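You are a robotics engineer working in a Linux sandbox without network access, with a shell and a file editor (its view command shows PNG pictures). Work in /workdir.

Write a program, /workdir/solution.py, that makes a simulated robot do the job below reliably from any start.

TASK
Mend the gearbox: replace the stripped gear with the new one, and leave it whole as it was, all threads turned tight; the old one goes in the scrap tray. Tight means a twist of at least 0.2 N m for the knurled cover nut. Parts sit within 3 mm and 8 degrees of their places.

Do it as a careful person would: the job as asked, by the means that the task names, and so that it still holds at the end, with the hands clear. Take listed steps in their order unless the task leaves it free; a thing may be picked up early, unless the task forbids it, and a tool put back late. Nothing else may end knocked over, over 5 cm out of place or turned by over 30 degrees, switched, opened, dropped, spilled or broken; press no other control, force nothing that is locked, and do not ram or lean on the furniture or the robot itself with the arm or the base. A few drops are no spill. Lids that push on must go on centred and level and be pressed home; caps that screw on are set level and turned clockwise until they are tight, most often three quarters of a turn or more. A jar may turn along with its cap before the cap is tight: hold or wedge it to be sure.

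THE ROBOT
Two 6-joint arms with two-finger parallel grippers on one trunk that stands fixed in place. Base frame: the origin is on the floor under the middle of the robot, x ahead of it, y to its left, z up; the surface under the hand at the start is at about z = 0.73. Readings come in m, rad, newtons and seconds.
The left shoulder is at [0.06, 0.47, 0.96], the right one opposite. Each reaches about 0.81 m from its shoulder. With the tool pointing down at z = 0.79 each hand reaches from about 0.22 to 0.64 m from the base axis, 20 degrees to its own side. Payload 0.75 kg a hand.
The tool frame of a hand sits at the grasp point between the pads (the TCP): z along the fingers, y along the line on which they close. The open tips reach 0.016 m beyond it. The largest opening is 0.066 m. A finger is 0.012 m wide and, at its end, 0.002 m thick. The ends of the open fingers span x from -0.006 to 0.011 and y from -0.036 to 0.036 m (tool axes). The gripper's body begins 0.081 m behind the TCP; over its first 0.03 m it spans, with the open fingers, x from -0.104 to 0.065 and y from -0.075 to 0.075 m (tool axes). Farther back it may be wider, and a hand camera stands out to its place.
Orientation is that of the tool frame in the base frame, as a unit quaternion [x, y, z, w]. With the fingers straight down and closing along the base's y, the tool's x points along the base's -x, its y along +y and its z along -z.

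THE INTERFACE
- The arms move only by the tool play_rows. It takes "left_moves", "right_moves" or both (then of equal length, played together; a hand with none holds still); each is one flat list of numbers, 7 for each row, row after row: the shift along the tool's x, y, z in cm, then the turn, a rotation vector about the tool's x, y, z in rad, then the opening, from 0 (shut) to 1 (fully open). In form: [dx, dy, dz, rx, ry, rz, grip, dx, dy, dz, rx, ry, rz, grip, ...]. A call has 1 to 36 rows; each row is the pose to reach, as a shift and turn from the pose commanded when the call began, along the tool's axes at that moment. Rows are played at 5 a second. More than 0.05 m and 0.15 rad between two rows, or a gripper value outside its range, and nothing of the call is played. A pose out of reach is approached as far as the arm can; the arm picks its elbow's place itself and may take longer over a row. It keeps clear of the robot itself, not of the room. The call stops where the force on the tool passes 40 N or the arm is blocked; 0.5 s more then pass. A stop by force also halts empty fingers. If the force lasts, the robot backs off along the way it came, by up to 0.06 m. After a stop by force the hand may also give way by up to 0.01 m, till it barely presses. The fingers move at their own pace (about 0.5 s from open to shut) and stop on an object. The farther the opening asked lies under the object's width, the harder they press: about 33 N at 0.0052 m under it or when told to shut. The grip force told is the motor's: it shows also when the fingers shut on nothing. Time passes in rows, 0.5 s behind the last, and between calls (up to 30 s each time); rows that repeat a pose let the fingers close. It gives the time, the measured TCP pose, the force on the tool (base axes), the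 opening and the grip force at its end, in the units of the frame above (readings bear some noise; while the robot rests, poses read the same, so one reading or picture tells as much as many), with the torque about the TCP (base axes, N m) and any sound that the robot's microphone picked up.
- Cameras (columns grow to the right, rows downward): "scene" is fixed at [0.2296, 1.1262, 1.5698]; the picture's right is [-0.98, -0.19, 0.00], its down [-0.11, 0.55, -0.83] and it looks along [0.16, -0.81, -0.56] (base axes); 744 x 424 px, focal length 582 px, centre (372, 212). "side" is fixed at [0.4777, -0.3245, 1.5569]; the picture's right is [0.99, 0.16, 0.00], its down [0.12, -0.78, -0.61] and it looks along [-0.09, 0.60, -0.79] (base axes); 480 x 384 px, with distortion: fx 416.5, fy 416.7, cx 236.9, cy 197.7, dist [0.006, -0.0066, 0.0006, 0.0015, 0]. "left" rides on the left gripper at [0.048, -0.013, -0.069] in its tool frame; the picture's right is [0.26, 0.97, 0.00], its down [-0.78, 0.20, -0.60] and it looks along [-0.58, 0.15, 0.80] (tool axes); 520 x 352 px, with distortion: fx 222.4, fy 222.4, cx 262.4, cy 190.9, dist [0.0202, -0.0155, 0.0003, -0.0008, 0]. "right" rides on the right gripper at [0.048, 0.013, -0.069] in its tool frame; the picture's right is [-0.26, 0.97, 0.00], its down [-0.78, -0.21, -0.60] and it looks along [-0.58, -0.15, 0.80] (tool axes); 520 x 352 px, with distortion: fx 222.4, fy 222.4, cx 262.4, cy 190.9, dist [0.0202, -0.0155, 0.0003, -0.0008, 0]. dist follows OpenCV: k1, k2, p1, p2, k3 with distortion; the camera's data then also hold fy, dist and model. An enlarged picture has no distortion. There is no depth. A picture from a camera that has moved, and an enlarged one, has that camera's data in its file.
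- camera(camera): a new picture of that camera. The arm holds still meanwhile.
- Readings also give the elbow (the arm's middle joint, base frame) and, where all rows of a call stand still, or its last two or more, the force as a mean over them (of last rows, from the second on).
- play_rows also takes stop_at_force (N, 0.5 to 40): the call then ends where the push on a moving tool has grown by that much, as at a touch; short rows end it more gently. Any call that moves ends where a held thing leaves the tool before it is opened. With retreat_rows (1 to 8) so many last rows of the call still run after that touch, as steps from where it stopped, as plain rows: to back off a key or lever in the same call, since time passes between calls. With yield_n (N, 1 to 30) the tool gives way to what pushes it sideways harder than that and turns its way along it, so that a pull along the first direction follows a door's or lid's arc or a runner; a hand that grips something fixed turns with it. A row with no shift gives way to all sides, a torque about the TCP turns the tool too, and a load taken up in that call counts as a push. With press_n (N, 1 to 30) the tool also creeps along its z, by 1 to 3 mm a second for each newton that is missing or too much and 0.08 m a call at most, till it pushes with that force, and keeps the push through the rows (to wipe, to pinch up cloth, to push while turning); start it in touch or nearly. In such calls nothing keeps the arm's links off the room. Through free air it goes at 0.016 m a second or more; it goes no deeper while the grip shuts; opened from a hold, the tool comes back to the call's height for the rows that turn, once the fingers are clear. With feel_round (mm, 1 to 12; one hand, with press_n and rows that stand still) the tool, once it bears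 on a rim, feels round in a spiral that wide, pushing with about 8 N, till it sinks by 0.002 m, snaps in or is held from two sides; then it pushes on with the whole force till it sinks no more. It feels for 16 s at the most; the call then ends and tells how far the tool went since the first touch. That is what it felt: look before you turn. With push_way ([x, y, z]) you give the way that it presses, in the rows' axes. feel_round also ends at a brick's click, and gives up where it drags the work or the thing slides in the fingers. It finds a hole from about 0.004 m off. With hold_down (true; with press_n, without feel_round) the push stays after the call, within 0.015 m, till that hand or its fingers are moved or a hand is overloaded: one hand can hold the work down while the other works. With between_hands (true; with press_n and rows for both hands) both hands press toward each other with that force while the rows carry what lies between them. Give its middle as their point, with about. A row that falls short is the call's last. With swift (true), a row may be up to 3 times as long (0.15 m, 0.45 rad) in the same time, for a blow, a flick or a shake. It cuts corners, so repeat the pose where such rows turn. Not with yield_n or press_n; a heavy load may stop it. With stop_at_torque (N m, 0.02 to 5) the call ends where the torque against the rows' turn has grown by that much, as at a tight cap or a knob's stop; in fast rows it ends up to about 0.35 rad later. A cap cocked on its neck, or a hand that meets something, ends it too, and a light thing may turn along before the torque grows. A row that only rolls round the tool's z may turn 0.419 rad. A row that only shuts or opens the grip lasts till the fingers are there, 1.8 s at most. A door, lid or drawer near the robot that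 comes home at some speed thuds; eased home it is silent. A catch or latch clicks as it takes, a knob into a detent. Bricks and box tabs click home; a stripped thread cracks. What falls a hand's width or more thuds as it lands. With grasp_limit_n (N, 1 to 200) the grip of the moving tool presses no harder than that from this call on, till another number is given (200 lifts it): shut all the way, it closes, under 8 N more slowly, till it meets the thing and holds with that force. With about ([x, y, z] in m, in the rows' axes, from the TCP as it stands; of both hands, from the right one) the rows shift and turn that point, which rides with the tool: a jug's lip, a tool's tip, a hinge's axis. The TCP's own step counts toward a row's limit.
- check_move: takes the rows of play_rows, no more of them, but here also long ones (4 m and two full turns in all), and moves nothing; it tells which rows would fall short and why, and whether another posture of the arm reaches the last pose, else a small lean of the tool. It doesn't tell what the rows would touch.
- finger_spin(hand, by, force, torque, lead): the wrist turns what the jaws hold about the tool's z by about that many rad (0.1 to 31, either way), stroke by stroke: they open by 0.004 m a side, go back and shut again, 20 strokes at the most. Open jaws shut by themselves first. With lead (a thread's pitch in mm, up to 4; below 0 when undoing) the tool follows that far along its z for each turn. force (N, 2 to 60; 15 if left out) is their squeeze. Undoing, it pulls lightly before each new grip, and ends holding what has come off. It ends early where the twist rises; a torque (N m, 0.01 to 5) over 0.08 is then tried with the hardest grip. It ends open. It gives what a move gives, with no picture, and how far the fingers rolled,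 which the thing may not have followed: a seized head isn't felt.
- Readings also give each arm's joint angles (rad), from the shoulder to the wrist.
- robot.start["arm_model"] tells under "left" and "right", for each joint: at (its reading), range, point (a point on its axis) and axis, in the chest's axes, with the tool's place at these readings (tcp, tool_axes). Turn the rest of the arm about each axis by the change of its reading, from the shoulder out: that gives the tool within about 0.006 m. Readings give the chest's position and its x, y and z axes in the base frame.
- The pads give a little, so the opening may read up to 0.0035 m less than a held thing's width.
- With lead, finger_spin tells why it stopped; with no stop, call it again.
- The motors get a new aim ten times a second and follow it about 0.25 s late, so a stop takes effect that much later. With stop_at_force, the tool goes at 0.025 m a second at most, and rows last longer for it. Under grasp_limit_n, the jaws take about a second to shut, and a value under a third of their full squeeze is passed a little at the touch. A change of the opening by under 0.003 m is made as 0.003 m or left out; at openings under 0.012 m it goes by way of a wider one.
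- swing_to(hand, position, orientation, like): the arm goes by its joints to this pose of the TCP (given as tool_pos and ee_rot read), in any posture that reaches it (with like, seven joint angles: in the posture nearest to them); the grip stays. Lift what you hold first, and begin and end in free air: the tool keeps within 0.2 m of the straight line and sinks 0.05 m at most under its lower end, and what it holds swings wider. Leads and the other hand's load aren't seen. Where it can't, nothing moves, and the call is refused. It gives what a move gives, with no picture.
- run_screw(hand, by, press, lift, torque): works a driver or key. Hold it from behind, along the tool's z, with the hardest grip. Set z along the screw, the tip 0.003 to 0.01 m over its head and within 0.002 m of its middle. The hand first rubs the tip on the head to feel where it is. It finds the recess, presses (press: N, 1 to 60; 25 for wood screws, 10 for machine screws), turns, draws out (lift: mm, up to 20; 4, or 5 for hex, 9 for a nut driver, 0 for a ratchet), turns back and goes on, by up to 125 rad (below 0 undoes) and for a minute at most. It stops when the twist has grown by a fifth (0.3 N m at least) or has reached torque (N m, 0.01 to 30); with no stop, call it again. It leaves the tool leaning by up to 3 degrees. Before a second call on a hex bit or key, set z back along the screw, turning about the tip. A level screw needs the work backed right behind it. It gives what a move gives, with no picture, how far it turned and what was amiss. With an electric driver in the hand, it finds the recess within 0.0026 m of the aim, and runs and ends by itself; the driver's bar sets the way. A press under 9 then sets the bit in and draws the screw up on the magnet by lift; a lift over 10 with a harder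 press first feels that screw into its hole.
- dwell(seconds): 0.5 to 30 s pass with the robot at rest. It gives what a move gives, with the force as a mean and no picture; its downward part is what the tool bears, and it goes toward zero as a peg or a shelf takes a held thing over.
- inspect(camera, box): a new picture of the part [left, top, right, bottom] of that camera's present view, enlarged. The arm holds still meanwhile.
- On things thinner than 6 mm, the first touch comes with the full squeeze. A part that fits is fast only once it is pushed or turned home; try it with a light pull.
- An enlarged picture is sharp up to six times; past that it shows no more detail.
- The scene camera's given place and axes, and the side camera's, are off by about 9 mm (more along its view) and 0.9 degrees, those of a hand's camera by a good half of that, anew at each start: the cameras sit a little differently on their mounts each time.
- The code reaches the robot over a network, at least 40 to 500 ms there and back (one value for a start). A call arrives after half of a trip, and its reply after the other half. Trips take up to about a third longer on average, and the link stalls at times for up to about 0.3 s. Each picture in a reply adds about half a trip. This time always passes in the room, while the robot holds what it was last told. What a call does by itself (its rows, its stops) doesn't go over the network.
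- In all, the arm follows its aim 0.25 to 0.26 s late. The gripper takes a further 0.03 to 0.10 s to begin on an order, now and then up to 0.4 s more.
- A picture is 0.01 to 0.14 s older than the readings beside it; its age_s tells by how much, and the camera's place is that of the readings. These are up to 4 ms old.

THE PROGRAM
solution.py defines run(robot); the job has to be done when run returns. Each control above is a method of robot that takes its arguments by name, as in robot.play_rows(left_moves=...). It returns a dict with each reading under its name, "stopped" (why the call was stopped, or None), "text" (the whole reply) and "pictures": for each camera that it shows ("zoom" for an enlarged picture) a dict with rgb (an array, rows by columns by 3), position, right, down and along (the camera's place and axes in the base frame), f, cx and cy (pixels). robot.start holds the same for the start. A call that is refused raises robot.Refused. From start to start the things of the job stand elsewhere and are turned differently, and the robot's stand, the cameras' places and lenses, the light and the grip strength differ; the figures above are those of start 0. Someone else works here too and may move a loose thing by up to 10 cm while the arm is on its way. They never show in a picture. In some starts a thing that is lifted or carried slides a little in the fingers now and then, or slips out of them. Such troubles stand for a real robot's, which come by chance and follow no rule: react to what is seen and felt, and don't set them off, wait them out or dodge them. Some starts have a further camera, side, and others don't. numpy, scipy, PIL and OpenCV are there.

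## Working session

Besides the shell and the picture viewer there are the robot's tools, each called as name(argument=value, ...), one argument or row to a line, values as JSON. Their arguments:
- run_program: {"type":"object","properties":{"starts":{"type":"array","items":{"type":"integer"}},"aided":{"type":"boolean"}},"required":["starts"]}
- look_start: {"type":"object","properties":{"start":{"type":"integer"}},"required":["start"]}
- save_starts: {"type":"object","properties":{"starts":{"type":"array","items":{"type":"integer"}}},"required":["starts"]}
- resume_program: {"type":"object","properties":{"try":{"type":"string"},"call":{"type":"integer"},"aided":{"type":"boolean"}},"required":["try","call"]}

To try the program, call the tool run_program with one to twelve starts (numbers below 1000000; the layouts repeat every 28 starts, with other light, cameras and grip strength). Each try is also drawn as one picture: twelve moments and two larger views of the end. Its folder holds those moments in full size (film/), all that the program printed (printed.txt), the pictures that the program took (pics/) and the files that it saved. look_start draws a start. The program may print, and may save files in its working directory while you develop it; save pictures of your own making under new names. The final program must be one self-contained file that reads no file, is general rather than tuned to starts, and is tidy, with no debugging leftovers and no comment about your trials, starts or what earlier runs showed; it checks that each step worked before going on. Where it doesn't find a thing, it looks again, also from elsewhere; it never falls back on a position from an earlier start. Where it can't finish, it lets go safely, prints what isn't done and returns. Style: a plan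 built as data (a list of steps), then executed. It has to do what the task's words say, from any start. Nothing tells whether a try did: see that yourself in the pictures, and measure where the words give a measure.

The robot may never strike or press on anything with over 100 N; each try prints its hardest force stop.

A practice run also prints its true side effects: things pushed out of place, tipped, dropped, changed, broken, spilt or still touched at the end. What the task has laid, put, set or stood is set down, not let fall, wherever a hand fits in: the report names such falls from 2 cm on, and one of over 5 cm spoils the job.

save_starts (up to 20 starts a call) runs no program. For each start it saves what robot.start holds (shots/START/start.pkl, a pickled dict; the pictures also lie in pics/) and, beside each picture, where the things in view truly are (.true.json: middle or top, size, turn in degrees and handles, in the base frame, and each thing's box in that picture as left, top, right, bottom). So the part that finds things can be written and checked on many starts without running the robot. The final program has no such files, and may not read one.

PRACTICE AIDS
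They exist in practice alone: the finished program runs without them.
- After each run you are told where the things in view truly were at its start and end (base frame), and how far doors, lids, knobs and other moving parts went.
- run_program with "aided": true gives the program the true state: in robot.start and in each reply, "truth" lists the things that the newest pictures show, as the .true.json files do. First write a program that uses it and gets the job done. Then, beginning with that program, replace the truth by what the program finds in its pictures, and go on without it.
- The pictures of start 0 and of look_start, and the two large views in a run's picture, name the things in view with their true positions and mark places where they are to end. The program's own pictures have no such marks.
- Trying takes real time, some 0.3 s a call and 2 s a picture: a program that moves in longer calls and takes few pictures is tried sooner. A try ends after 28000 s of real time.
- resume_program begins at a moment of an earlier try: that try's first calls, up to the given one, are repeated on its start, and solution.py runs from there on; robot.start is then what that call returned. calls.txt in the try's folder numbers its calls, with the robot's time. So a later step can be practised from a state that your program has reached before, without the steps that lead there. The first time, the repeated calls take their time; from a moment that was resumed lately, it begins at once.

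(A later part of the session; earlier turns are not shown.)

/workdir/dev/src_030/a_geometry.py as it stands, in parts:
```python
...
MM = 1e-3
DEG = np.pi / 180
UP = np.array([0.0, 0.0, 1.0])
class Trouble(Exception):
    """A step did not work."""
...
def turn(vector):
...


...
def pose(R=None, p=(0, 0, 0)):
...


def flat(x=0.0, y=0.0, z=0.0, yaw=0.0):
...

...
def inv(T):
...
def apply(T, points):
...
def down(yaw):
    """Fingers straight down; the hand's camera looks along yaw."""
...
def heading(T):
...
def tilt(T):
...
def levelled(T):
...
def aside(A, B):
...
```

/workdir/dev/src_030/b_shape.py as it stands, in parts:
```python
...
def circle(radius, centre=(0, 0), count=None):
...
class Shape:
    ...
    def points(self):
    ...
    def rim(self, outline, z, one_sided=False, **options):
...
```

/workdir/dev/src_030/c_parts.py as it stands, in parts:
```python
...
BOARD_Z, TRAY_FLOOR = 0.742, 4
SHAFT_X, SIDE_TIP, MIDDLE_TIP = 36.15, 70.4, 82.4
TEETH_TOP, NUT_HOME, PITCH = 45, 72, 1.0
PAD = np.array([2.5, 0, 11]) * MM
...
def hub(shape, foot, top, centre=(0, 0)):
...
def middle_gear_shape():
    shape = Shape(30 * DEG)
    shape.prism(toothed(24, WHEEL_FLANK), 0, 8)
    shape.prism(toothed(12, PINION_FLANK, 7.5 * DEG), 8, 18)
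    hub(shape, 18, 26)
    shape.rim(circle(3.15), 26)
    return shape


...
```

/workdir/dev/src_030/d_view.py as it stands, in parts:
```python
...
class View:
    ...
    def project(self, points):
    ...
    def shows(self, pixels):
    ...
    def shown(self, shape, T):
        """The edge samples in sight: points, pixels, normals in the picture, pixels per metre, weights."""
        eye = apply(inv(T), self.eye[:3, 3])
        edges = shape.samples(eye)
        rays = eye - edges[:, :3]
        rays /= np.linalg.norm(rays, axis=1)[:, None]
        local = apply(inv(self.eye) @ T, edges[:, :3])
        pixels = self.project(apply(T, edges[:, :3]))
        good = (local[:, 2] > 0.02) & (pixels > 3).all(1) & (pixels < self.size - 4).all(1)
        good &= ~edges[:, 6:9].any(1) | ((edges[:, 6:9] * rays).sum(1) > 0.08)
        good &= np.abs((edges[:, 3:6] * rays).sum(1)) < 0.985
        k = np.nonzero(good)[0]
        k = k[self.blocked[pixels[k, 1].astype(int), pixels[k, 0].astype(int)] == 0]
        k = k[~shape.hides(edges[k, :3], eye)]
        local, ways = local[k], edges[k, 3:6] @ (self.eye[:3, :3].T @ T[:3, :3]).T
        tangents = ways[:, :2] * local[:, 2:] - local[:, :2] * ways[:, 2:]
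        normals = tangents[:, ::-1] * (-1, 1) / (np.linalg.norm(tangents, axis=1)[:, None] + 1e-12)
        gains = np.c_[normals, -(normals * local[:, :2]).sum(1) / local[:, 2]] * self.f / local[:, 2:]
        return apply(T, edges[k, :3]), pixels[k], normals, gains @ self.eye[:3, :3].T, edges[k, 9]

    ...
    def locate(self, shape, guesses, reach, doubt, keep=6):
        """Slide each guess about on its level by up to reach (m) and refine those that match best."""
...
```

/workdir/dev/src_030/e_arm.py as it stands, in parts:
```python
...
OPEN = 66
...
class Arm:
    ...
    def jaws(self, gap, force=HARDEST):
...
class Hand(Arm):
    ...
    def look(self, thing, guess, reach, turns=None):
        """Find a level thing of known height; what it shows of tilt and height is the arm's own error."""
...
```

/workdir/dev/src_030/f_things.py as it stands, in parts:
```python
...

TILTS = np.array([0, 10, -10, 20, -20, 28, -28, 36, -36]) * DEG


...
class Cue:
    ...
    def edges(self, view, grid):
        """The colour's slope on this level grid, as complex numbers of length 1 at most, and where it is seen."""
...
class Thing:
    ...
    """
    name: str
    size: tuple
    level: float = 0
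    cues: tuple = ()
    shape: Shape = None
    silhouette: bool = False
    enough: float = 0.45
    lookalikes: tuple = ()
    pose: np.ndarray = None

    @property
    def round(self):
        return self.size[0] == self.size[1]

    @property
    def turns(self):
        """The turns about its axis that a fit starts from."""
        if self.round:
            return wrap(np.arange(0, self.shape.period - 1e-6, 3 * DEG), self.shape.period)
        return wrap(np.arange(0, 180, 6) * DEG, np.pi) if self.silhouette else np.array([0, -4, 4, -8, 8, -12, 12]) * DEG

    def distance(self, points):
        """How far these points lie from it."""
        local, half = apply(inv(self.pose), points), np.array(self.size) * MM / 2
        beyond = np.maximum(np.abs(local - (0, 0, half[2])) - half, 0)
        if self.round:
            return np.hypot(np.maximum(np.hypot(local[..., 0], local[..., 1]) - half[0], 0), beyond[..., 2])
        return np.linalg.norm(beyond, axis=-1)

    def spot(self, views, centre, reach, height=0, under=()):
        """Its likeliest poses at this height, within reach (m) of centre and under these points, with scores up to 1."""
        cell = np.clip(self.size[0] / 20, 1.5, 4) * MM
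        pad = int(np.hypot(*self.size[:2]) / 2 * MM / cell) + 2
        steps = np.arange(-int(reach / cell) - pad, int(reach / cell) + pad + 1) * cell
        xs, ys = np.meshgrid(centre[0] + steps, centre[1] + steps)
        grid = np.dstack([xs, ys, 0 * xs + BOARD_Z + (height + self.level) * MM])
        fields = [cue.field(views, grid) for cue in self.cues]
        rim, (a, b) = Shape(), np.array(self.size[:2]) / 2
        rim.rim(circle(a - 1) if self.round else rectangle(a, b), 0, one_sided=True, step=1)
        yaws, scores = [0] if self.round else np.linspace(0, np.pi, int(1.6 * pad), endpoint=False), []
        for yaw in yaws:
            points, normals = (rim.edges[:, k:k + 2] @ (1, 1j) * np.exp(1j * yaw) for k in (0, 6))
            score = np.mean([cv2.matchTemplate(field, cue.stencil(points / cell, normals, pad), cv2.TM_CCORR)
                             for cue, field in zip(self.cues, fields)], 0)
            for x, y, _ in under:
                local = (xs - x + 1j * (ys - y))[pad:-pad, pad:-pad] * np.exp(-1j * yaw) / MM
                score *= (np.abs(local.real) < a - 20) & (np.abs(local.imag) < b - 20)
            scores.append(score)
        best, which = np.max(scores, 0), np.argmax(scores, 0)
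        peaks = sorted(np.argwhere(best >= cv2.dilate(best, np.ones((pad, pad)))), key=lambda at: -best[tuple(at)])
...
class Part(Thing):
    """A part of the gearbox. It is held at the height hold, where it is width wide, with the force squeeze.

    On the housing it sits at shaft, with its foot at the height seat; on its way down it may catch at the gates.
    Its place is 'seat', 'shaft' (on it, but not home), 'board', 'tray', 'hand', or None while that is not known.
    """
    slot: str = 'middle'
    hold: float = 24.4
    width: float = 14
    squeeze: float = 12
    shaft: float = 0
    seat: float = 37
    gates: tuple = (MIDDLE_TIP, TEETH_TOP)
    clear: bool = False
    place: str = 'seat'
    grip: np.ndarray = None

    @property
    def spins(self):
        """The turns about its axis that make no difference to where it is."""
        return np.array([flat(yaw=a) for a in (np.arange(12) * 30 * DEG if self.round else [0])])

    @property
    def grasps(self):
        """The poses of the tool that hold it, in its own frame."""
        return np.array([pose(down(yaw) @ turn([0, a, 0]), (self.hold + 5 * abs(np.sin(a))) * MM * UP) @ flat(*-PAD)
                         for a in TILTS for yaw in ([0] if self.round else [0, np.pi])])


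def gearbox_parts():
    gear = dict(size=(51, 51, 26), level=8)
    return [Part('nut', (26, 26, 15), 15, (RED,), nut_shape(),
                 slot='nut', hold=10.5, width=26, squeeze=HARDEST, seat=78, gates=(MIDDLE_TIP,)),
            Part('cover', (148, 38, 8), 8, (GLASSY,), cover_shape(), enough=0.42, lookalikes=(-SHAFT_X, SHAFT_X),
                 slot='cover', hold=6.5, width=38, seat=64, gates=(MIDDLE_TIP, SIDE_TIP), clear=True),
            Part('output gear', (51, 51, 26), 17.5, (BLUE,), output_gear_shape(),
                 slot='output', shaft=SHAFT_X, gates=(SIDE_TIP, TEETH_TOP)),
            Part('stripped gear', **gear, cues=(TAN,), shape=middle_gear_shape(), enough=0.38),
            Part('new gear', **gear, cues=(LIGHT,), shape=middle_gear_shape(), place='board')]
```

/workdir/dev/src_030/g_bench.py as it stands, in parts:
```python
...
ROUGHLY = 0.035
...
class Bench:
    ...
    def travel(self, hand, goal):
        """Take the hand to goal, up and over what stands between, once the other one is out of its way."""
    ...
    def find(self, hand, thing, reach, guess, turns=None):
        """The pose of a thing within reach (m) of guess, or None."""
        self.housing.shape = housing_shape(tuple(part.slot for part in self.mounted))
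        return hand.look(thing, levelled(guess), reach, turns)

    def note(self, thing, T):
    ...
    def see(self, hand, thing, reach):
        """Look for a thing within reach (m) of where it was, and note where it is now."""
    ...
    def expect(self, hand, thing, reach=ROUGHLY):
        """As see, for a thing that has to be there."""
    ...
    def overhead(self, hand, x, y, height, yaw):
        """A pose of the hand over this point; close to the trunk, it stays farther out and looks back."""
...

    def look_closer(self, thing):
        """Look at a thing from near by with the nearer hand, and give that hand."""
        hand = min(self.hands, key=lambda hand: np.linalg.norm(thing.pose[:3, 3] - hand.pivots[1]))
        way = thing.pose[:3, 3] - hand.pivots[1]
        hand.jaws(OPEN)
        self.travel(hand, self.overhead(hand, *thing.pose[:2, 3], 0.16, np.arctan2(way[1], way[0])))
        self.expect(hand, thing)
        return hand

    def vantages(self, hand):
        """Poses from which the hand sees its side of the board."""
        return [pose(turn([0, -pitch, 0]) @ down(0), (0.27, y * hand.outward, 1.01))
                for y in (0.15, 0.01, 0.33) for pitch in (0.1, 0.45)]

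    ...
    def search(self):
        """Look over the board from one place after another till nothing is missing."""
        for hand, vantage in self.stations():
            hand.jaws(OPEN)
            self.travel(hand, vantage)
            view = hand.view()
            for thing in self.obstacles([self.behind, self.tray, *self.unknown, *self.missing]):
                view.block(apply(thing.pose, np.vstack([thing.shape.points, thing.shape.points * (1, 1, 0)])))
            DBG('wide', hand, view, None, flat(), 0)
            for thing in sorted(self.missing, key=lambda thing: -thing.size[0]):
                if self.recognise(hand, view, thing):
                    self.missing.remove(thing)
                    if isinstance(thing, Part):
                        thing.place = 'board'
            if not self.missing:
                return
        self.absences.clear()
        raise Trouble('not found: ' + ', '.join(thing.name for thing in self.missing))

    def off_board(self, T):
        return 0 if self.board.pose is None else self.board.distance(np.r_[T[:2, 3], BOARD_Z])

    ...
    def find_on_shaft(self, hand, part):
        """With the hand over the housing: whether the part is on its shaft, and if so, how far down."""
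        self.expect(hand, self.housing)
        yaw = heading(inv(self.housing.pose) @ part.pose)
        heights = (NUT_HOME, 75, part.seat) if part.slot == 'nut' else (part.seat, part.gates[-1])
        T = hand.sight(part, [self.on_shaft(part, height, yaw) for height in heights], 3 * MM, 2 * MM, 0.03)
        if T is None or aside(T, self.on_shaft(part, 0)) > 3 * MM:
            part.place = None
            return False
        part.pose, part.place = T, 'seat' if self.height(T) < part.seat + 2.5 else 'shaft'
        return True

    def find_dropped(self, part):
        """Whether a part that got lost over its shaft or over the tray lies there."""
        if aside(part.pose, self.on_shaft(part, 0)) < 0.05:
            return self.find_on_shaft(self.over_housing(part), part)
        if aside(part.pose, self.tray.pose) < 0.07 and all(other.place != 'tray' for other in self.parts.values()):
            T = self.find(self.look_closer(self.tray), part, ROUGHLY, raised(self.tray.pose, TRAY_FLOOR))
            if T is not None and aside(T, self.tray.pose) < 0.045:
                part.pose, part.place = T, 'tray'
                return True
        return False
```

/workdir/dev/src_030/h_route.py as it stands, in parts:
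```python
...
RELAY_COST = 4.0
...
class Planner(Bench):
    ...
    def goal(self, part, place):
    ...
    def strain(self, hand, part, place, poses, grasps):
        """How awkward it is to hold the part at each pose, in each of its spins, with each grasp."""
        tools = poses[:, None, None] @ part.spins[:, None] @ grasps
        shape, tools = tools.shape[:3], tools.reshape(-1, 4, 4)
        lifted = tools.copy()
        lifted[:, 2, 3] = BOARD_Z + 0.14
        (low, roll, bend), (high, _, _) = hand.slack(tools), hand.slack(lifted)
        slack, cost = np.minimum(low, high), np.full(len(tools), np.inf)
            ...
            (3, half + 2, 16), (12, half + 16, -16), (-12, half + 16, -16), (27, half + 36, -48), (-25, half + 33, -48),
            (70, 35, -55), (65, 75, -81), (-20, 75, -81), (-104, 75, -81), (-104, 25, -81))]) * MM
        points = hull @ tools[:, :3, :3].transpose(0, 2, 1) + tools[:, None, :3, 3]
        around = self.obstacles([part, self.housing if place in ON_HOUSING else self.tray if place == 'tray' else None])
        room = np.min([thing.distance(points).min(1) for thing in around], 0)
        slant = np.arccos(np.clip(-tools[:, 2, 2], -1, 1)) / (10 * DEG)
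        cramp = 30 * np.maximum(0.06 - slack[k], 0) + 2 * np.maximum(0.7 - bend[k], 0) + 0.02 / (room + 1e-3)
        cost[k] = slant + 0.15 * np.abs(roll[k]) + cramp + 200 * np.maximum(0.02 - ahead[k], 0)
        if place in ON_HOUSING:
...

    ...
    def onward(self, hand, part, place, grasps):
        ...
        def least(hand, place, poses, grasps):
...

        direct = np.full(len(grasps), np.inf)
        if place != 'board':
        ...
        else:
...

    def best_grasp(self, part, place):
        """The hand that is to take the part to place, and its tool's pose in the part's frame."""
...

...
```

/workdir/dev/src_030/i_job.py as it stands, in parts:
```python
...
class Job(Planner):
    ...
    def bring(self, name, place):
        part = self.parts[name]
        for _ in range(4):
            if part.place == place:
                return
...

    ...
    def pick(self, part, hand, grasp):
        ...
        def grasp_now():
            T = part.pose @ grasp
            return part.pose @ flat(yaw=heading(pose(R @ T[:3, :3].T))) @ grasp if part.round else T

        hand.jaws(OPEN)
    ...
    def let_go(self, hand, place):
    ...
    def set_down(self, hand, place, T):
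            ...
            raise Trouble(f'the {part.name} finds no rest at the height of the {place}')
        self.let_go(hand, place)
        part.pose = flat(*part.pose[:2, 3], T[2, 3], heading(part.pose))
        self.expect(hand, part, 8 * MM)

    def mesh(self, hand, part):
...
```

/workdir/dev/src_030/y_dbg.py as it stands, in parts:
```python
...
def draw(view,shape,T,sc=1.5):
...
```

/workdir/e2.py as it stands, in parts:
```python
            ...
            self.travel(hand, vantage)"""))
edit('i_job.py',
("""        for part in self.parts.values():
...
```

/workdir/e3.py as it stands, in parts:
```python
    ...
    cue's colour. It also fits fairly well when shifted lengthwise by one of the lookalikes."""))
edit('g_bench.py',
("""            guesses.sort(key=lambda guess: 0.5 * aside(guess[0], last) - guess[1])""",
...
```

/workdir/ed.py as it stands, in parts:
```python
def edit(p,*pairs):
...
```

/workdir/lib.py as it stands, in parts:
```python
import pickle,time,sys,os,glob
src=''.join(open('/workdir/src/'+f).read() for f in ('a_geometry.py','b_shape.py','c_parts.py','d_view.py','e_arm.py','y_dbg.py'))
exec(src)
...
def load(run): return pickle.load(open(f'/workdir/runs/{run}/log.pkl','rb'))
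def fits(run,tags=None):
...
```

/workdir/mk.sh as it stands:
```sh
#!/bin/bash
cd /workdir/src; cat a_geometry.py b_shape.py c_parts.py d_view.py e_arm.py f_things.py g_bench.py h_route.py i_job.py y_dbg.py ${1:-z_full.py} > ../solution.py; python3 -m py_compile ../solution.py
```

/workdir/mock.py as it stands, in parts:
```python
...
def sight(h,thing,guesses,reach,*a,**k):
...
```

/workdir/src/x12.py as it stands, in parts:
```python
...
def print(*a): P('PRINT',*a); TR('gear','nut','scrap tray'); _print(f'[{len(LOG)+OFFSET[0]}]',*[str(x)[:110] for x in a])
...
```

View /workdir/v/a.png

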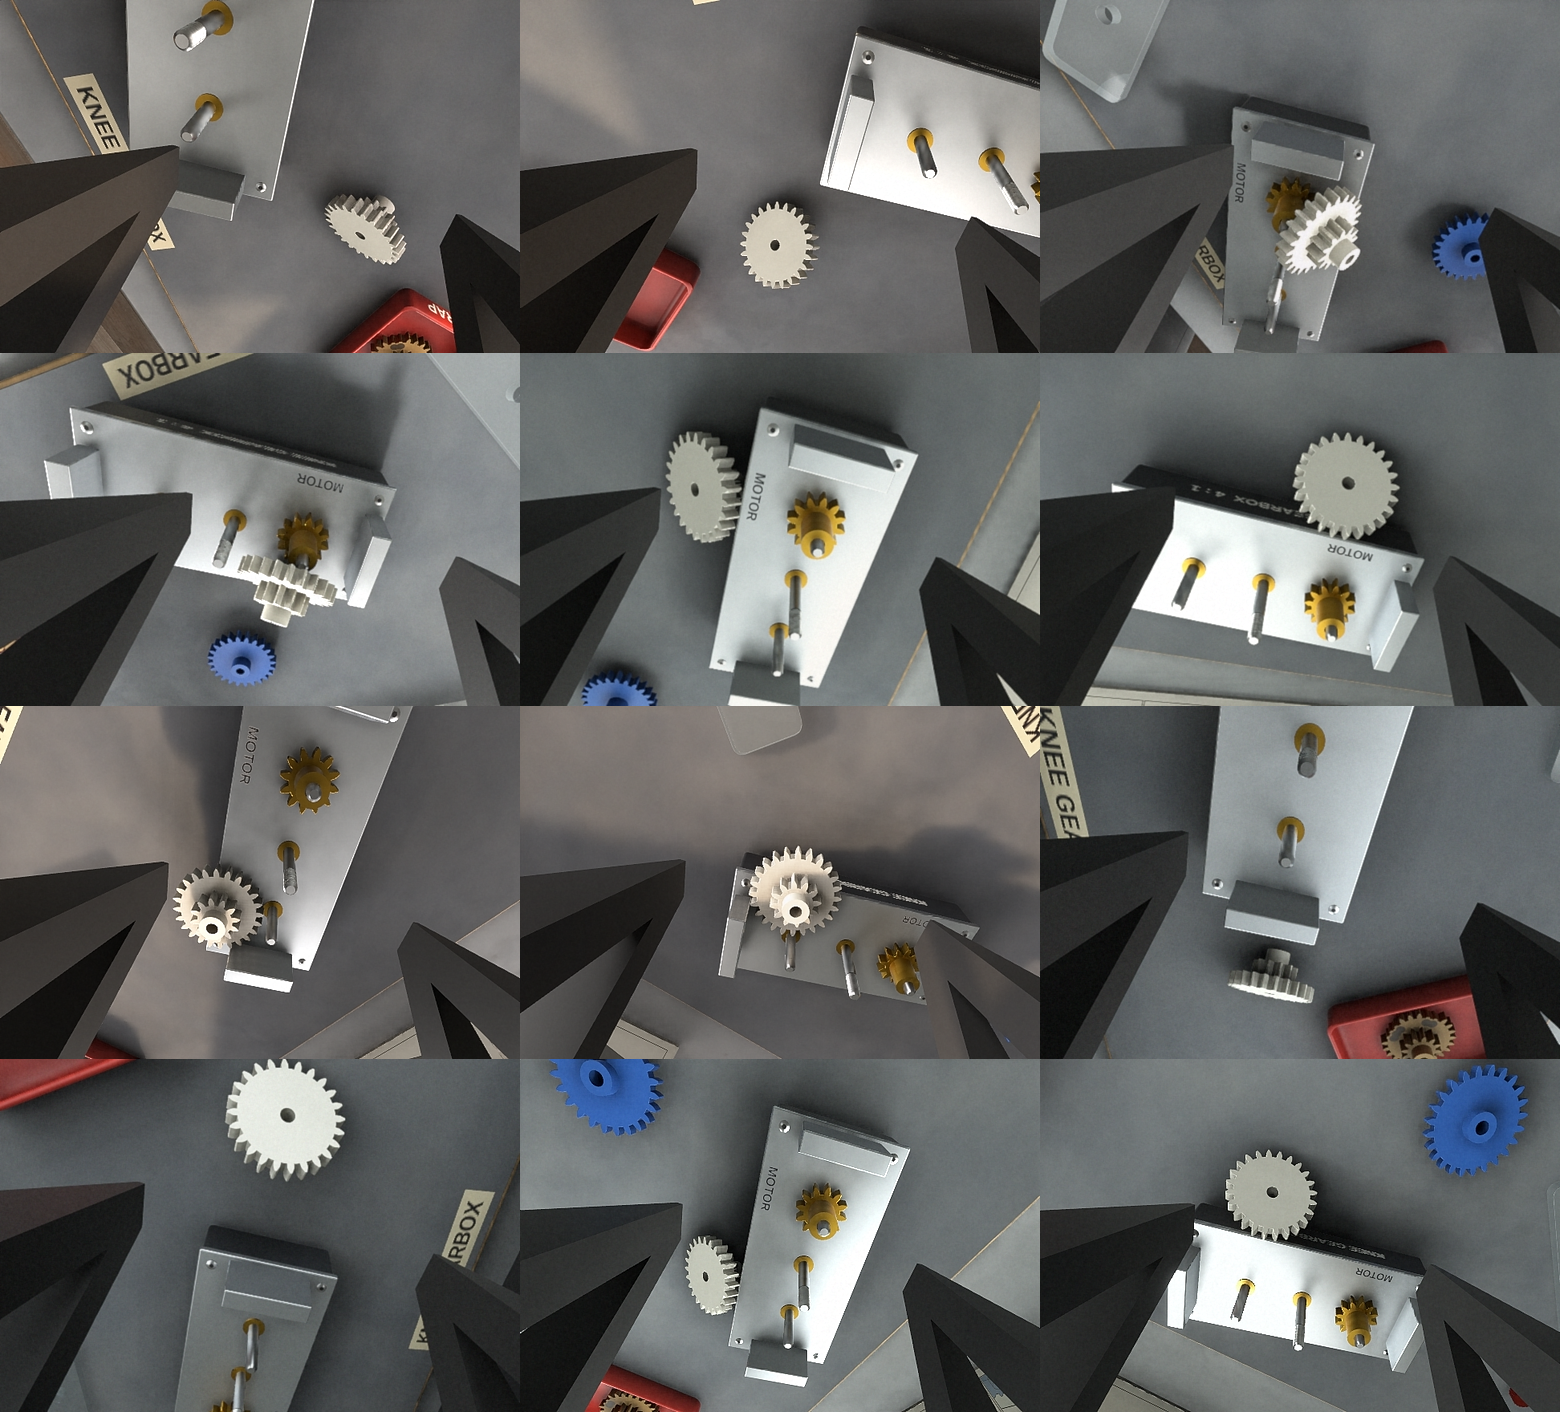

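```bash
cd /workdir && python3 - <<'E'
from ed import edit
edit('d_view.py',("((edges[:, 6:9] * rays).sum(1) > 0.08)\n","((edges[:, 6:9] * rays).sum(1) > 0.08) | (rays[:, 2] < -0.08)\n"))
edit('c_parts.py',("""    hub(shape, 18, 26)
    shape.rim(circle(3.15), 26)
""","""    hub(shape, 18, 26)
    for z in (0, 26):
        shape.rim(circle(3.15), z)
"""))
E
cat > t39.py <<'E'
from lib import *
S=middle_gear_shape(); rng=np.random.default_rng(0); ims=[]
def askew(xy,slants=(136,55)):
    return [flat(*xy,BOARD_Z+.0205,a)@pose(turn([0,s*DEG,0]))@flat(z=-.004,yaw=p*DEG) for s in slants for a in np.arange(0,360,15)*DEG for p in (0,5,10)]
for run in sorted(glob.glob('runs/028_start*')):
    for f in fits(run[5:],'near new gear,tumble new gear'):
        t=f['truth'].get('new gear')
        if not t or t['centre'][2]>.78: continue
        v=f['view']; c=np.array(t['centre']); t0=time.time()
        G=askew(c[:2]+rng.uniform(-.012,.012,2))
        T,q=v.locate(S,G,.025,(.025,.003,.3,.3),keep=12)
        T2,q2=v.locate(S,[flat(*c[:2],BOARD_Z,a*DEG) for a in range(0,30,3)],.025,(.025,.003,.03,.1),keep=6)
        print(run[-3:],f['n'],f['tag'][:4],t['tilt'],f'q {q:.2f} level {q2:.2f} tilt {tilt(T)/DEG:.0f} az {np.arctan2(T[1,2],T[0,2])/DEG:.0f}',np.round((apply(T,(0,0,.013))-c)*1e3),f'{time.time()-t0:.0f}s')
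        if f['tag'][:4]=='near': ims.append(draw(v,S,T,1))
ims=ims[:12]
while len(ims)%3: ims.append(0*ims[0])
cv2.imwrite('v/a.png',np.vstack([np.hstack(ims[i:i+3]) for i in range(0,len(ims),3)]))
E
python3 t39.py
```

```text
112 251 tumb 136 q 0.35 level 0.17 tilt 56 az -47 [ -2. -39.  12.] 3s
112 252 near 136 q 0.23 level 0.15 tilt 55 az -13 [ -0. -13.  11.] 4s
112 255 tumb 136 q 0.84 level 0.14 tilt 136 az 24 [-2. -4.  1.] 2s
112 256 near 136 q 0.88 level 0.12 tilt 136 az 24 [-1. -5. -0.] 4s
112 259 tumb 136 q 0.83 level 0.20 tilt 136 az 24 [-3. -3. -1.] 3s
112 260 near 136 q 0.85 level 0.14 tilt 136 az 24 [-2. -3. -2.] 3s
112 264 tumb 136 q 0.73 level 0.15 tilt 136 az 23 [-1. -4.  0.] 3s
112 265 near 136 q 0.81 level 0.13 tilt 135 az 23 [-1. -4.  1.] 4s
114 281 tumb 135 q 0.70 level 0.19 tilt 135 az -6 [-0. -1.  0.] 3s
114 282 near 135 q 0.77 level 0.14 tilt 135 az -6 [-0. -1.  0.] 4s
114 285 tumb 135 q 0.76 level 0.19 tilt 135 az -5 [ 1. -2.  1.] 3s
114 286 near 135 q 0.78 level 0.14 tilt 135 az -6 [ 1. -2.  1.] 4s
114 289 tumb 135 q 0.27 level 0.19 tilt 56 az 135 [-7. 27. 12.] 3s
114 290 near 135 q 0.65 level 0.13 tilt 135 az -6 [ 1. -0. -0.] 4s
114 294 tumb 135 q 0.60 level 0.23 tilt 56 az 174 [ 4. 28. 11.] 3s
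114 295 near 135 q 0.59 level 0.17 tilt 56 az 174 [ 2.  8. 11.] 4s
117 293 tumb 136 q 0.73 level 0.23 tilt 136 az 80 [-1.  1.  1.] 2s
117 294 near 136 q 0.60 level 0.19 tilt 136 az 80 [-1.  2.  1.] 3s
117 298 tumb 136 q 0.91 level 0.20 tilt 136 az 81 [-0.  0. -0.] 3s
117 299 near 136 q 0.91 level 0.16 tilt 136 az 80 [-0.  0. -1.] 4s
117 303 tumb 136 q 0.74 level 0.15 tilt 136 az 80 [-1.  1. -1.] 3s
117 304 near 136 q 0.79 level 0.12 tilt 136 az 80 [-1.  2. -1.] 4s
118 283 tumb 133 q 0.66 level 0.17 tilt 133 az 17 [ 2.  2. -1.] 2s
118 284 near 133 q 0.76 level 0.13 tilt 133 az 17 [ 1.  2. -1.] 4s
118 287 tumb 133 q 0.30 level 0.28 tilt 61 az 12 [-1. 27. 11.] 2s
118 288 near 133 q 0.81 level 0.23 tilt 133 az 17 [ 2.  5. -1.] 4s
118 292 tumb 133 q 0.61 level 0.21 tilt 56 az -160 [ 1.  1. 10.] 2s
118 293 near 133 q 0.54 level 0.17 tilt 133 az 16 [-1.  3. -1.] 3s
119 290 tumb 136 q 0.28 level 0.20 tilt 60 az -104 [-13.  20.  10.] 3s
119 291 near 136 q 0.15 level 0.13 tilt 56 az -121 [-31.   2.  12.] 4s
119 294 tumb 136 q 0.72 level 0.22 tilt 136 az 156 [-2. -1.  1.] 2s
119 295 near 136 q 0.28 level 0.17 tilt 55 az -22 [ 20. -11.  12.] 4s
119 298 tumb 136 q 0.33 level 0.40 tilt 60 az 89 [ -2. -13.  12.] 3s
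119 299 near 136 q 0.26 level 0.27 tilt 56 az 94 [-2.  6. 10.] 3s
119 303 tumb 136 q 0.92 level 0.18 tilt 136 az 156 [ 1. -3.  1.] 3s
119 304 near 136 q 0.92 level 0.15 tilt 136 az 156 [ 1. -3.  0.] 4s
```

```bash
cd /workdir && cat > t40.py <<'E'
from lib import *
S=middle_gear_shape(); ims=[]
for run,ns in (('028_start112',(252,)),('028_start114',(295,)),('028_start118',(293,)),('028_start119',(291,295,299))):
    for f in fits(run,'near new gear'):
        if f['n'] not in ns: continue
        c=np.array(f['truth']['new gear']['centre']); az={'2':24,'4':-6,'8':17,'9':156}[run[-1]]*DEG
        v=f['view']; G=[pose(None,c)@flat(yaw=az)@pose(turn([0,136*DEG,0]))@flat(z=-.013,yaw=p*DEG) for p in range(0,30,3)]
        T,q=v.locate(S,G,.01,(.025,.003,.3,.3),keep=12); print(f['n'],round(q,2),np.round((apply(T,(0,0,.013))-c)*1e3))
        ims.append(draw(v,S,T,1))
cv2.imwrite('v/a.png',np.vstack([np.hstack(ims[i:i+3]) for i in range(0,len(ims),3)]))
E
python3 t40.py
```

```text
252 0.79 [-2. -3. -0.]
295 0.52 [-0. -0. -1.]
293 0.52 [-0.  4. -1.]
291 0.83 [-2. -2. -1.]
295 0.61 [-2. -1.  1.]
299 0.8 [-1. -2. -2.]
```

View /workdir/v/a.png

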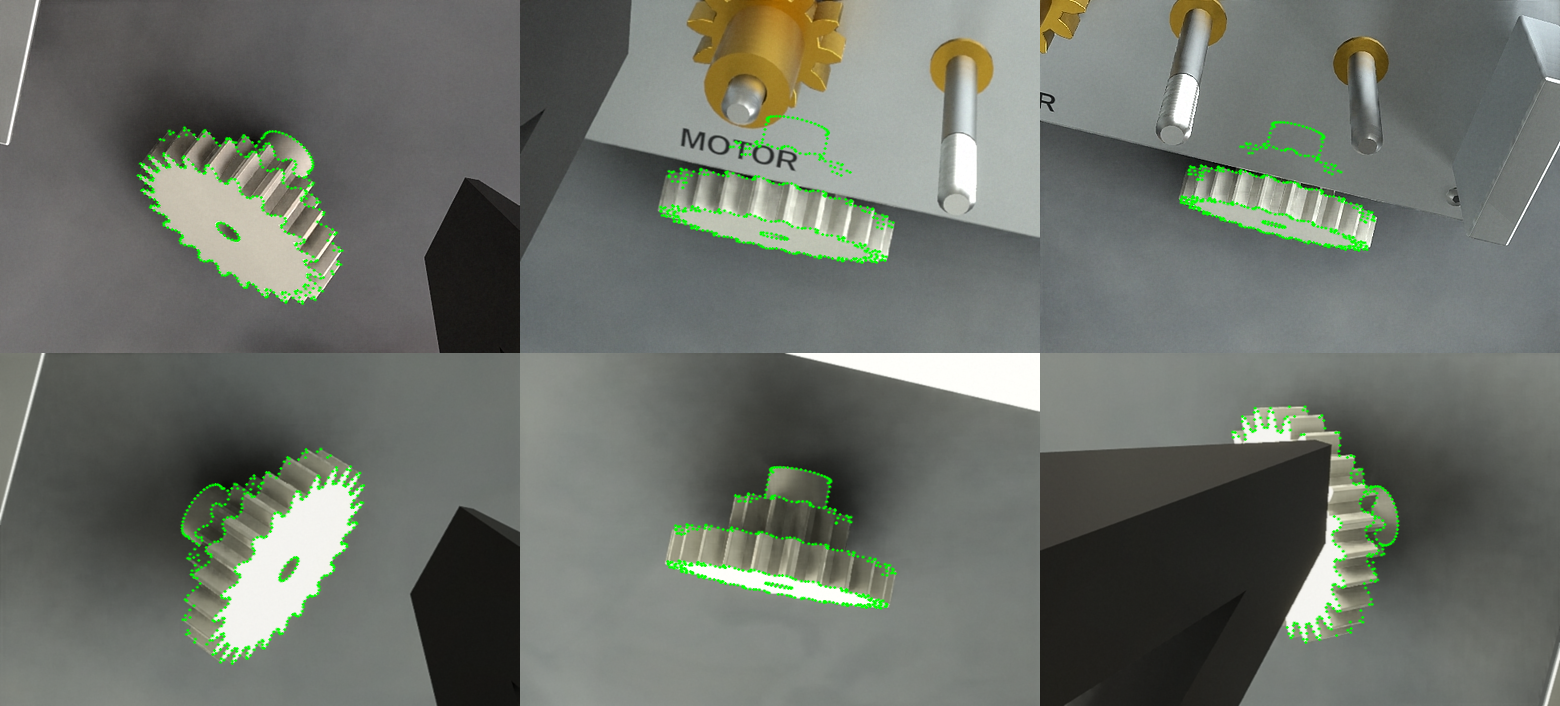

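```bash
cd /workdir && cat > t39.py <<'E'
from lib import *
exec(open('src/f_things.py').read())
S=middle_gear_shape(); rng=np.random.default_rng(0)
def askew(xy):
    return [flat(*xy,BOARD_Z+h*MM,a)@pose(turn([0,s*DEG,0]))@flat(z=-.004,yaw=7.5*DEG) for s,h in ((136,20.7),(55,23.4)) for a in np.arange(0,360,6)*DEG]
out=[]
for run in sorted(glob.glob('runs/028_start*')):
    for f in fits(run[5:],'near new gear,tumble new gear'):
        t=f['truth'].get('new gear')
        if not t or t['centre'][2]>.78: continue
        v=f['view']; c=np.array(t['centre']); t0=time.time()
        T,q=v.locate(S,askew(c[:2]+rng.uniform(-.012,.012,2)),.025,(.025,.003,.15,.2),keep=12)
        out.append(f'{f["n"]}:{q:.2f}/{tilt(T)/DEG:.0f}')
print(' '.join(out))
part=gearbox_parts()[-1]
for run in ('031_start143','027_start102','026_start98'):
    F=fits(run,'wide,new gear'); c=None; out=[]
    for f in F:
        t=f['truth'].get('new gear')
        if t and t['tilt']>20: c=np.array(t['centre'])
        if c is None: continue
        v=f['view']
        if f['tag']=='wide':
            g=[(T,s) for T,s in part.spot([v],(.4,.05),.45)]; d=[np.linalg.norm(T[:2,3]-c[:2]) for T,s in g]; k=int(np.argmin(d))
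            out.append(f'| W{f["n"]} rank{k} s{g[k][1]:.2f} d{d[k]*1e3:.0f} vis{int(v.shows(v.project(c[None,None]))[0,0])}')
        elif np.linalg.norm(f['T'][:2,3]-c[:2])<.04:
            T,q=v.locate(S,askew(f['T'][:2,3]),.025,(.025,.003,.15,.2),keep=12)
            out.append(f'q{q:.2f}/{tilt(T)/DEG:.0f}/{np.linalg.norm(apply(T,(0,0,.013))-c)*1e3:.0f}mm')
        if len(out)>19: break
    print(run,c,' '.join(out))
E
python3 t39.py
```

```text
251:0.32/57 252:0.22/55 255:0.84/136 256:0.88/136 259:0.83/136 260:0.85/136 264:0.72/136 265:0.81/135 281:0.71/135 282:0.76/135 285:0.77/135 286:0.78/135 289:0.28/55 290:0.66/135 294:0.60/56 295:0.58/56 293:0.73/136 294:0.64/135 298:0.91/136 299:0.90/136 303:0.74/136 304:0.84/136 283:0.30/56 284:0.77/133 287:0.28/57 288:0.82/133 292:0.62/56 293:0.52/133 290:0.27/58 291:0.17/56 294:0.72/136 295:0.55/136 298:0.29/60 299:0.31/133 303:0.92/136 304:0.92/136
031_start143 [0.496 0.065 0.756] | W277 rank0 s0.34 d24 vis1 q0.69/136/4mm | W281 rank9 s0.22 d188 vis0 | W283 rank13 s0.20 d134 vis0 | W288 rank12 s0.22 d122 vis0 | W296 rank10 s0.23 d123 vis0 | W304 rank16 s0.20 d138 vis0 | W310 rank12 s0.21 d137 vis0 | W315 rank15 s0.21 d115 vis0 | W319 rank16 s0.18 d117 vis0 | W324 rank16 s0.17 d147 vis0 | W328 rank10 s0.20 d131 vis0 | W332 rank5 s0.31 d208 vis0 | W340 rank17 s0.14 d125 vis0 | W351 rank0 s0.34 d26 vis1 q0.67/136/4mm | W355 rank13 s0.20 d188 vis0 | W358 rank14 s0.20 d134 vis0 | W362 rank13 s0.23 d122 vis0 | W370 rank10 s0.23 d123 vis0
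027_start102 [0.454 0.218 0.77 ] | W268 rank3 s0.30 d13 vis1 q0.76/54/6mm | W272 rank5 s0.31 d28 vis1 q0.63/53/11mm | W278 rank18 s0.24 d129 vis1 | W283 rank6 s0.25 d184 vis0 | W285 rank13 s0.20 d21 vis0 | W290 rank7 s0.30 d181 vis0 | W295 rank2 s0.39 d25 vis1 q0.76/52/13mm | W301 rank19 s0.20 d85 vis0 | W303 rank4 s0.30 d12 vis1 q0.42/136/54mm | W310 rank10 s0.25 d134 vis0 | W314 rank11 s0.24 d36 vis0 | W318 rank18 s0.15 d259 vis0 | W320 rank5 s0.25 d213 vis0 | W326 rank2 s0.32 d13 vis1 q0.76/54/6mm | W330 rank6 s0.33 d27 vis1
026_start98 [0.391 0.132 0.77 ] | W314 rank7 s0.36 d138 vis1 | W320 rank5 s0.34 d133 vis1 | W326 rank18 s0.16 d170 vis1 | W331 rank14 s0.20 d215 vis0 | W334 rank6 s0.27 d185 vis0 | W339 rank3 s0.36 d143 vis1 | W345 rank9 s0.24 d209 vis1 | W349 rank3 s0.31 d153 vis1 | W355 rank7 s0.29 d191 vis1 | W360 rank14 s0.18 d14 vis1 | W364 rank16 s0.15 d21 vis1 | W367 rank5 s0.26 d198 vis0 | W370 rank2 s0.28 d213 vis0 | W377 rank6 s0.36 d138 vis1 | W383 rank5 s0.36 d141 vis1 | W389 rank15 s0.16 d97 vis1 | W394 rank14 s0.21 d215 vis0 | W397 rank5 s0.26 d185 vis0 | W402 rank2 s0.36 d140 vis1 | W408 rank18 s0.18 d142 vis1
```

```bash
cd /workdir && python3 - <<'E'
from ed import edit
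edit('c_parts.py',("TEETH_TOP, NUT_HOME, PITCH = 45, 72, 1.0","DECK, TEETH_TOP, NUT_HOME, PITCH = 36, 45, 72, 1.0"))
edit('f_things.py',
("""TILTS = np.array([0, 10, -10, 20, -20, 28, -28, 36, -36]) * DEG
""","""TILTS = np.array([0, 10, -10, 20, -20, 28, -28, -36, 36]) * DEG
LEANING, UPTURNED = 54 * DEG, 136 * DEG


def slanted(angle):
    \"\"\"A middle gear that stands on its rim, its axis tipped toward x by this angle; the wheel is over the origin.\"\"\"
    height = 25.6 * np.sin(angle) + 4 * abs(np.cos(angle))
    return pose(turn([0, angle, 0]), height * MM * UP) @ flat(z=-4 * MM, yaw=7.5 * DEG)
"""),
("""    lookalikes: tuple = ()
    pose: np.ndarray = None
""","""    lookalikes: tuple = ()
    pose: np.ndarray = None
    askew: bool = False
"""),
("where it is width wide, with the force squeeze.","where it is neck wide, with the force squeeze."),
("""'tray', 'hand', or None while that is not known.
""","""'tray', 'hand', or None while that is not known.
    A gear that has tumbled and lies askew is held across its wheel instead.
"""),
("    width: float = 14\n","    neck: float = 14\n"),
("hold=10.5, width=26","hold=10.5, neck=26"),("hold=6.5, width=38","hold=6.5, neck=38"),
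(("""    @property
    def spins""","def gearbox_parts"),'''    @property
    def width(self):
        return self.size[0] if self.askew else self.neck

    @property
    def spins(self):
        """The turns about its axis that make no difference to where it is and how it can be held."""
        return np.array([flat(yaw=k * 30 * DEG) for k in range(12 if self.round and not self.askew else 1)])

    @property
    def wheel(self):
        """The level frame in the middle of an askew gear's wheel, with x toward where its axis points."""
        return flat(*apply(self.pose, 4 * MM * UP), np.arctan2(self.pose[1, 2], self.pose[0, 2]))

    @property
    def grasps(self):
        """The poses of the tool that hold it, in its own frame."""
        if self.askew:
            return inv(self.pose) @ self.wheel @ np.array([pose(turn([0, a, 0]) @ down(yaw)) @ flat(*-PAD)
                                                           for a in TILTS for yaw in (np.pi, 0)])
        return np.array([pose(down(yaw) @ turn([0, a, 0]), (self.hold + 5 * abs(np.sin(a))) * MM * UP) @ flat(*-PAD)
                         for a in TILTS for yaw in ([0] if self.round else [0, np.pi])])

    @property
    def rests(self):
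        """The poses in which it can come to rest after a fall, over a point of the board."""
        level = [flat(z=height * MM, yaw=a) for height in (0, DECK) for a in self.turns]
        return level + [flat(yaw=a) @ slanted(angle) for a in np.arange(0, 360, 6) * DEG
                        for angle in (LEANING, UPTURNED) if self.slot == 'middle']


'''))
edit('g_bench.py',
("""        return hand.look(thing, levelled(guess), reach, turns)
""","""        if thing.askew:
            return hand.sight(thing, [guess], reach, 5 * MM, 0.08)
        return hand.look(thing, levelled(guess), reach, turns)
"""),
(("    def look_closer","    def vantages"),'''    def go_over(self, T):
        """Bring the nearer hand over this place, and give that hand."""
        hand = min(self.hands, key=lambda hand: aside(T, pose(p=hand.pivots[1])))
        way = T[:3, 3] - hand.pivots[1]
        hand.jaws(OPEN)
        self.travel(hand, self.overhead(hand, *T[:2, 3], 0.16, np.arctan2(way[1], way[0])))
        return hand

    def look_closer(self, thing):
        """Look at a thing from near by, and give the hand that did."""
        hand = self.go_over(thing.pose)
        self.expect(hand, thing)
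        return hand

'''),
("""        self.absences.clear()
        raise Trouble('not found: ' + ', '.join(thing.name for thing in self.missing))
""","""        self.absences.clear()
        self.missing -= {thing for thing in self.missing if thing.round and self.find_tumbled(thing)}
        if self.missing:
            raise Trouble('not found: ' + ', '.join(thing.name for thing in self.missing))
"""),
("""                part.pose, part.place = T, 'tray'
                return True
        return False
""","""                part.pose, part.place = T, 'tray'
                return True
        return False

    def find_tumbled(self, part):
        \"\"\"Look closely, patch by patch round where a part was last, for it lying in any of its rests.\"\"\"
        if part.pose is None or self.housing in self.missing:
            return False
        patches = [flat(*part.pose[:2, 3] + (x, y), BOARD_Z) for x in (0, 0.07, -0.07) for y in (0, 0.07, -0.07)]
        others = [other for other in self.parts.values() if other is not part and other.pose is not None]
        for patch in sorted(patches, key=lambda patch: aside(patch, part.pose)):
            if self.off_board(patch) > 0.04:
                continue
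            hand = self.go_over(patch)
            self.see(hand, self.housing, ROUGHLY)
            T = hand.sight(part, patch @ np.array(part.rests), 0.04, 6 * MM, 0.12, turns=[0], margin=0.05)
            if T is not None and all(aside(T, other.pose) > 0.025 for other in others):
                part.askew = tilt(T) > 25 * DEG
                on_deck = not part.askew and self.height(T) > DECK / 2
                part.pose = T if part.askew else flat(*T[:2, 3], BOARD_Z + on_deck * DECK * MM, heading(T))
                part.place = 'shaft' if on_deck else 'board'
                return True
        return False
"""))
edit('h_route.py',
("(-20, 75, -81), (-104, 75, -81)","(-20, 75, -81), (-60, 35, -81), (-104, 75, -81)"),
("""        room = np.min([thing.distance(points).min(1) for thing in around], 0)
""","""        room = np.min([thing.distance(points) for thing in around], 0)
        clash = 10 * (room == 0).sum(1) + np.where(points[:, hull[:, 2] < 0, 2].min(1) < BOARD_Z + 5 * MM, np.inf, 0)
"""),
("""+ 0.02 / (room + 1e-3)
        cost[k] = slant + 0.15 * np.abs(roll[k]) + cramp + 200""","""+ 0.02 / (room.min(1) + 1e-3)
        cost[k] = slant + 0.15 * np.abs(roll[k]) + cramp + clash + 200"""),
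(("""        direct = np.full(len(grasps), np.inf)""","    def best_grasp"),'''        direct, goal = np.full(len(grasps), np.inf), self.goal(part, place)[None]
        if place != 'board' and not part.askew:
            direct = least(hand, place, goal, grasps)[0]
        spots, costs = self.spots(part)
        if not len(spots):
            return direct, [None] * len(grasps)
        if part.askew:
            spots, costs = self.tipping(part, spots, costs)
        elif place == 'board':
            costs = costs + 5 * np.maximum(0.15 - np.abs(spots[:, 1, 3]), 0)
        else:
            costs = costs + RELAY_COST + np.min([(least(other, 'board', spots, part.grasps)
                                                  + least(other, place, goal, part.grasps)).min(1) for other in self.hands], 0)
        costs = costs[:, None] + least(hand, 'board', spots, grasps)
        stops = [spots[k] if cost < alone else None for k, cost, alone in zip(costs.argmin(0), costs.min(0), direct)]
        return np.minimum(direct, costs.min(0)), stops

    def tipping(self, part, spots, costs):
        """The poses over these spots for an askew gear, and their costs.

        Left leaning, it falls onto its foot. Left upturned, it has to be tipped over by a second, slanting grasp.
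        """
        spin = inv(part.wheel @ slanted(tilt(part.pose))) @ part.pose
        frames = np.concatenate([spots @ flat(yaw=k * 30 * DEG) for k in range(12)])
        leaning, upturned = (frames @ slanted(angle) @ flat(yaw=heading(spin)) for angle in (LEANING, UPTURNED))
        second = np.min([sum(self.strain(hand, part, 'board', poses, part.grasps[-1:]) for poses in (upturned, leaning))
                         for hand in self.hands], 0).ravel()
        return np.concatenate([leaning, upturned]), np.tile(costs, 24) + np.r_[np.zeros(len(frames)), RELAY_COST + second]

'''))
edit('i_job.py',
("        for _ in range(4):\n            if part.place == place:","        for _ in range(6):\n            if part.place == place:"),
("""            T = part.pose @ grasp
            return part.pose @ flat(yaw=heading(pose(R @ T[:3, :3].T))) @ grasp if part.round else T
""","""            return part.pose @ flat(yaw=part.round * heading(inv(part.pose) @ pose(R) @ inv(grasp))) @ grasp
"""),
("""        self.let_go(hand, place)
        part.pose = flat(*part.pose[:2, 3], T[2, 3], heading(part.pose))
        self.expect(hand, part, 8 * MM)
""","""        self.let_go(hand, None if part.askew else place)
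        if not part.askew:
            part.pose = flat(*part.pose[:2, 3], T[2, 3], heading(part.pose))
            self.expect(hand, part, 8 * MM)
        elif not self.find_tumbled(part):
            raise Trouble(f'the {part.name} has rolled away')
"""),
("""                part.place = None
                if not self.find_dropped(part):""","""                part.place, part.askew = None, False
                if not self.find_dropped(part):"""))
E
grep -n "width" src/[a-i]_*.py | grep -v "part.width\|nut.width\|load.width" | cut -c1-140; python3 - <<'E'
import pickle,numpy as np
s=pickle.load(open('/workdir/shots/0/start.pkl','rb')); print(np.round(s['arm_model']['left']['range'],2).tolist())
E
python3 mock.py 0 3 13 19 22 10 | grep -v mended; python3 smoke.py | tail -1
```

```text
src/b_shape.py:17:    """A gear's outline; flank lists (radius, half width) from a tooth's root to its tip."""
src/b_shape.py:18:    radii, widths = np.array(flank, float).T
src/b_shape.py:19:    angles = np.r_[-widths / radii, (widths / radii)[::-1]]
src/e_arm.py:82:        self.gap, self.push = reply[self.side + '_grip_width'] / MM, reply[self.side + '_force'][2]
src/f_things.py:135:    def width(self):
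src/g_bench.py:55:        width = max(np.linalg.norm(points[:, :2], axis=1).max(), 0.06) + 0.015
src/g_bench.py:57:        tops = [thing.size[2] for thing in self.obstacles([self.behind]) if thing.distance(track).min() < width]
[[-3.05, 3.05], [-1.82, 1.22], [0.0, 0.0], [0.03, 3.11], [-3.05, 3.05], [-1.83, 2.2], [-3.05, 3.05]]
0 314 112 803 4s >(0.43,0.43) | L cov >(0.54,0.26) | L out >(0.51,0.41) | L/10 str >tray | L new >S | L out >S | L cov >S | L nut >S
3 319 112 836 4s >(0.30,0.19) | L cov >(0.31,0.04) | L out >(0.31,0.26) | R/28 str >tray | R/28 new >S | L out >S | L cov >S | L nut >S
13 358 122 911 5s >(0.42,0.33) | L cov >(0.40,0.23) | L out >(0.50,0.33) | L str >(0.35,-0.02) | R str >tray | R/10 new >(0.35,-0.02) | L new >S | L out >S | L cov >S | L nut >S
19 315 112 811 3s >(0.35,0.41) | L cov >(0.31,0.05) | L out >(0.30,0.35) | L/20 str >tray | L new >S | L out >S | L cov >S | L nut >S
22 312 112 789 3s >(0.36,0.38) | L cov >(0.30,0.01) | L out >(0.29,0.33) | L/20 str >tray | L new >S | L out >S | L cov >S | L nut >S
10 336 117 865 4s >(0.40,0.35) | L cov >(0.33,0.25) | L out >(0.30,0.33) | L str >(0.30,0.05) | R str >tray | L new >S | L out >S | L cov >S | L nut >S
smoke ok
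```

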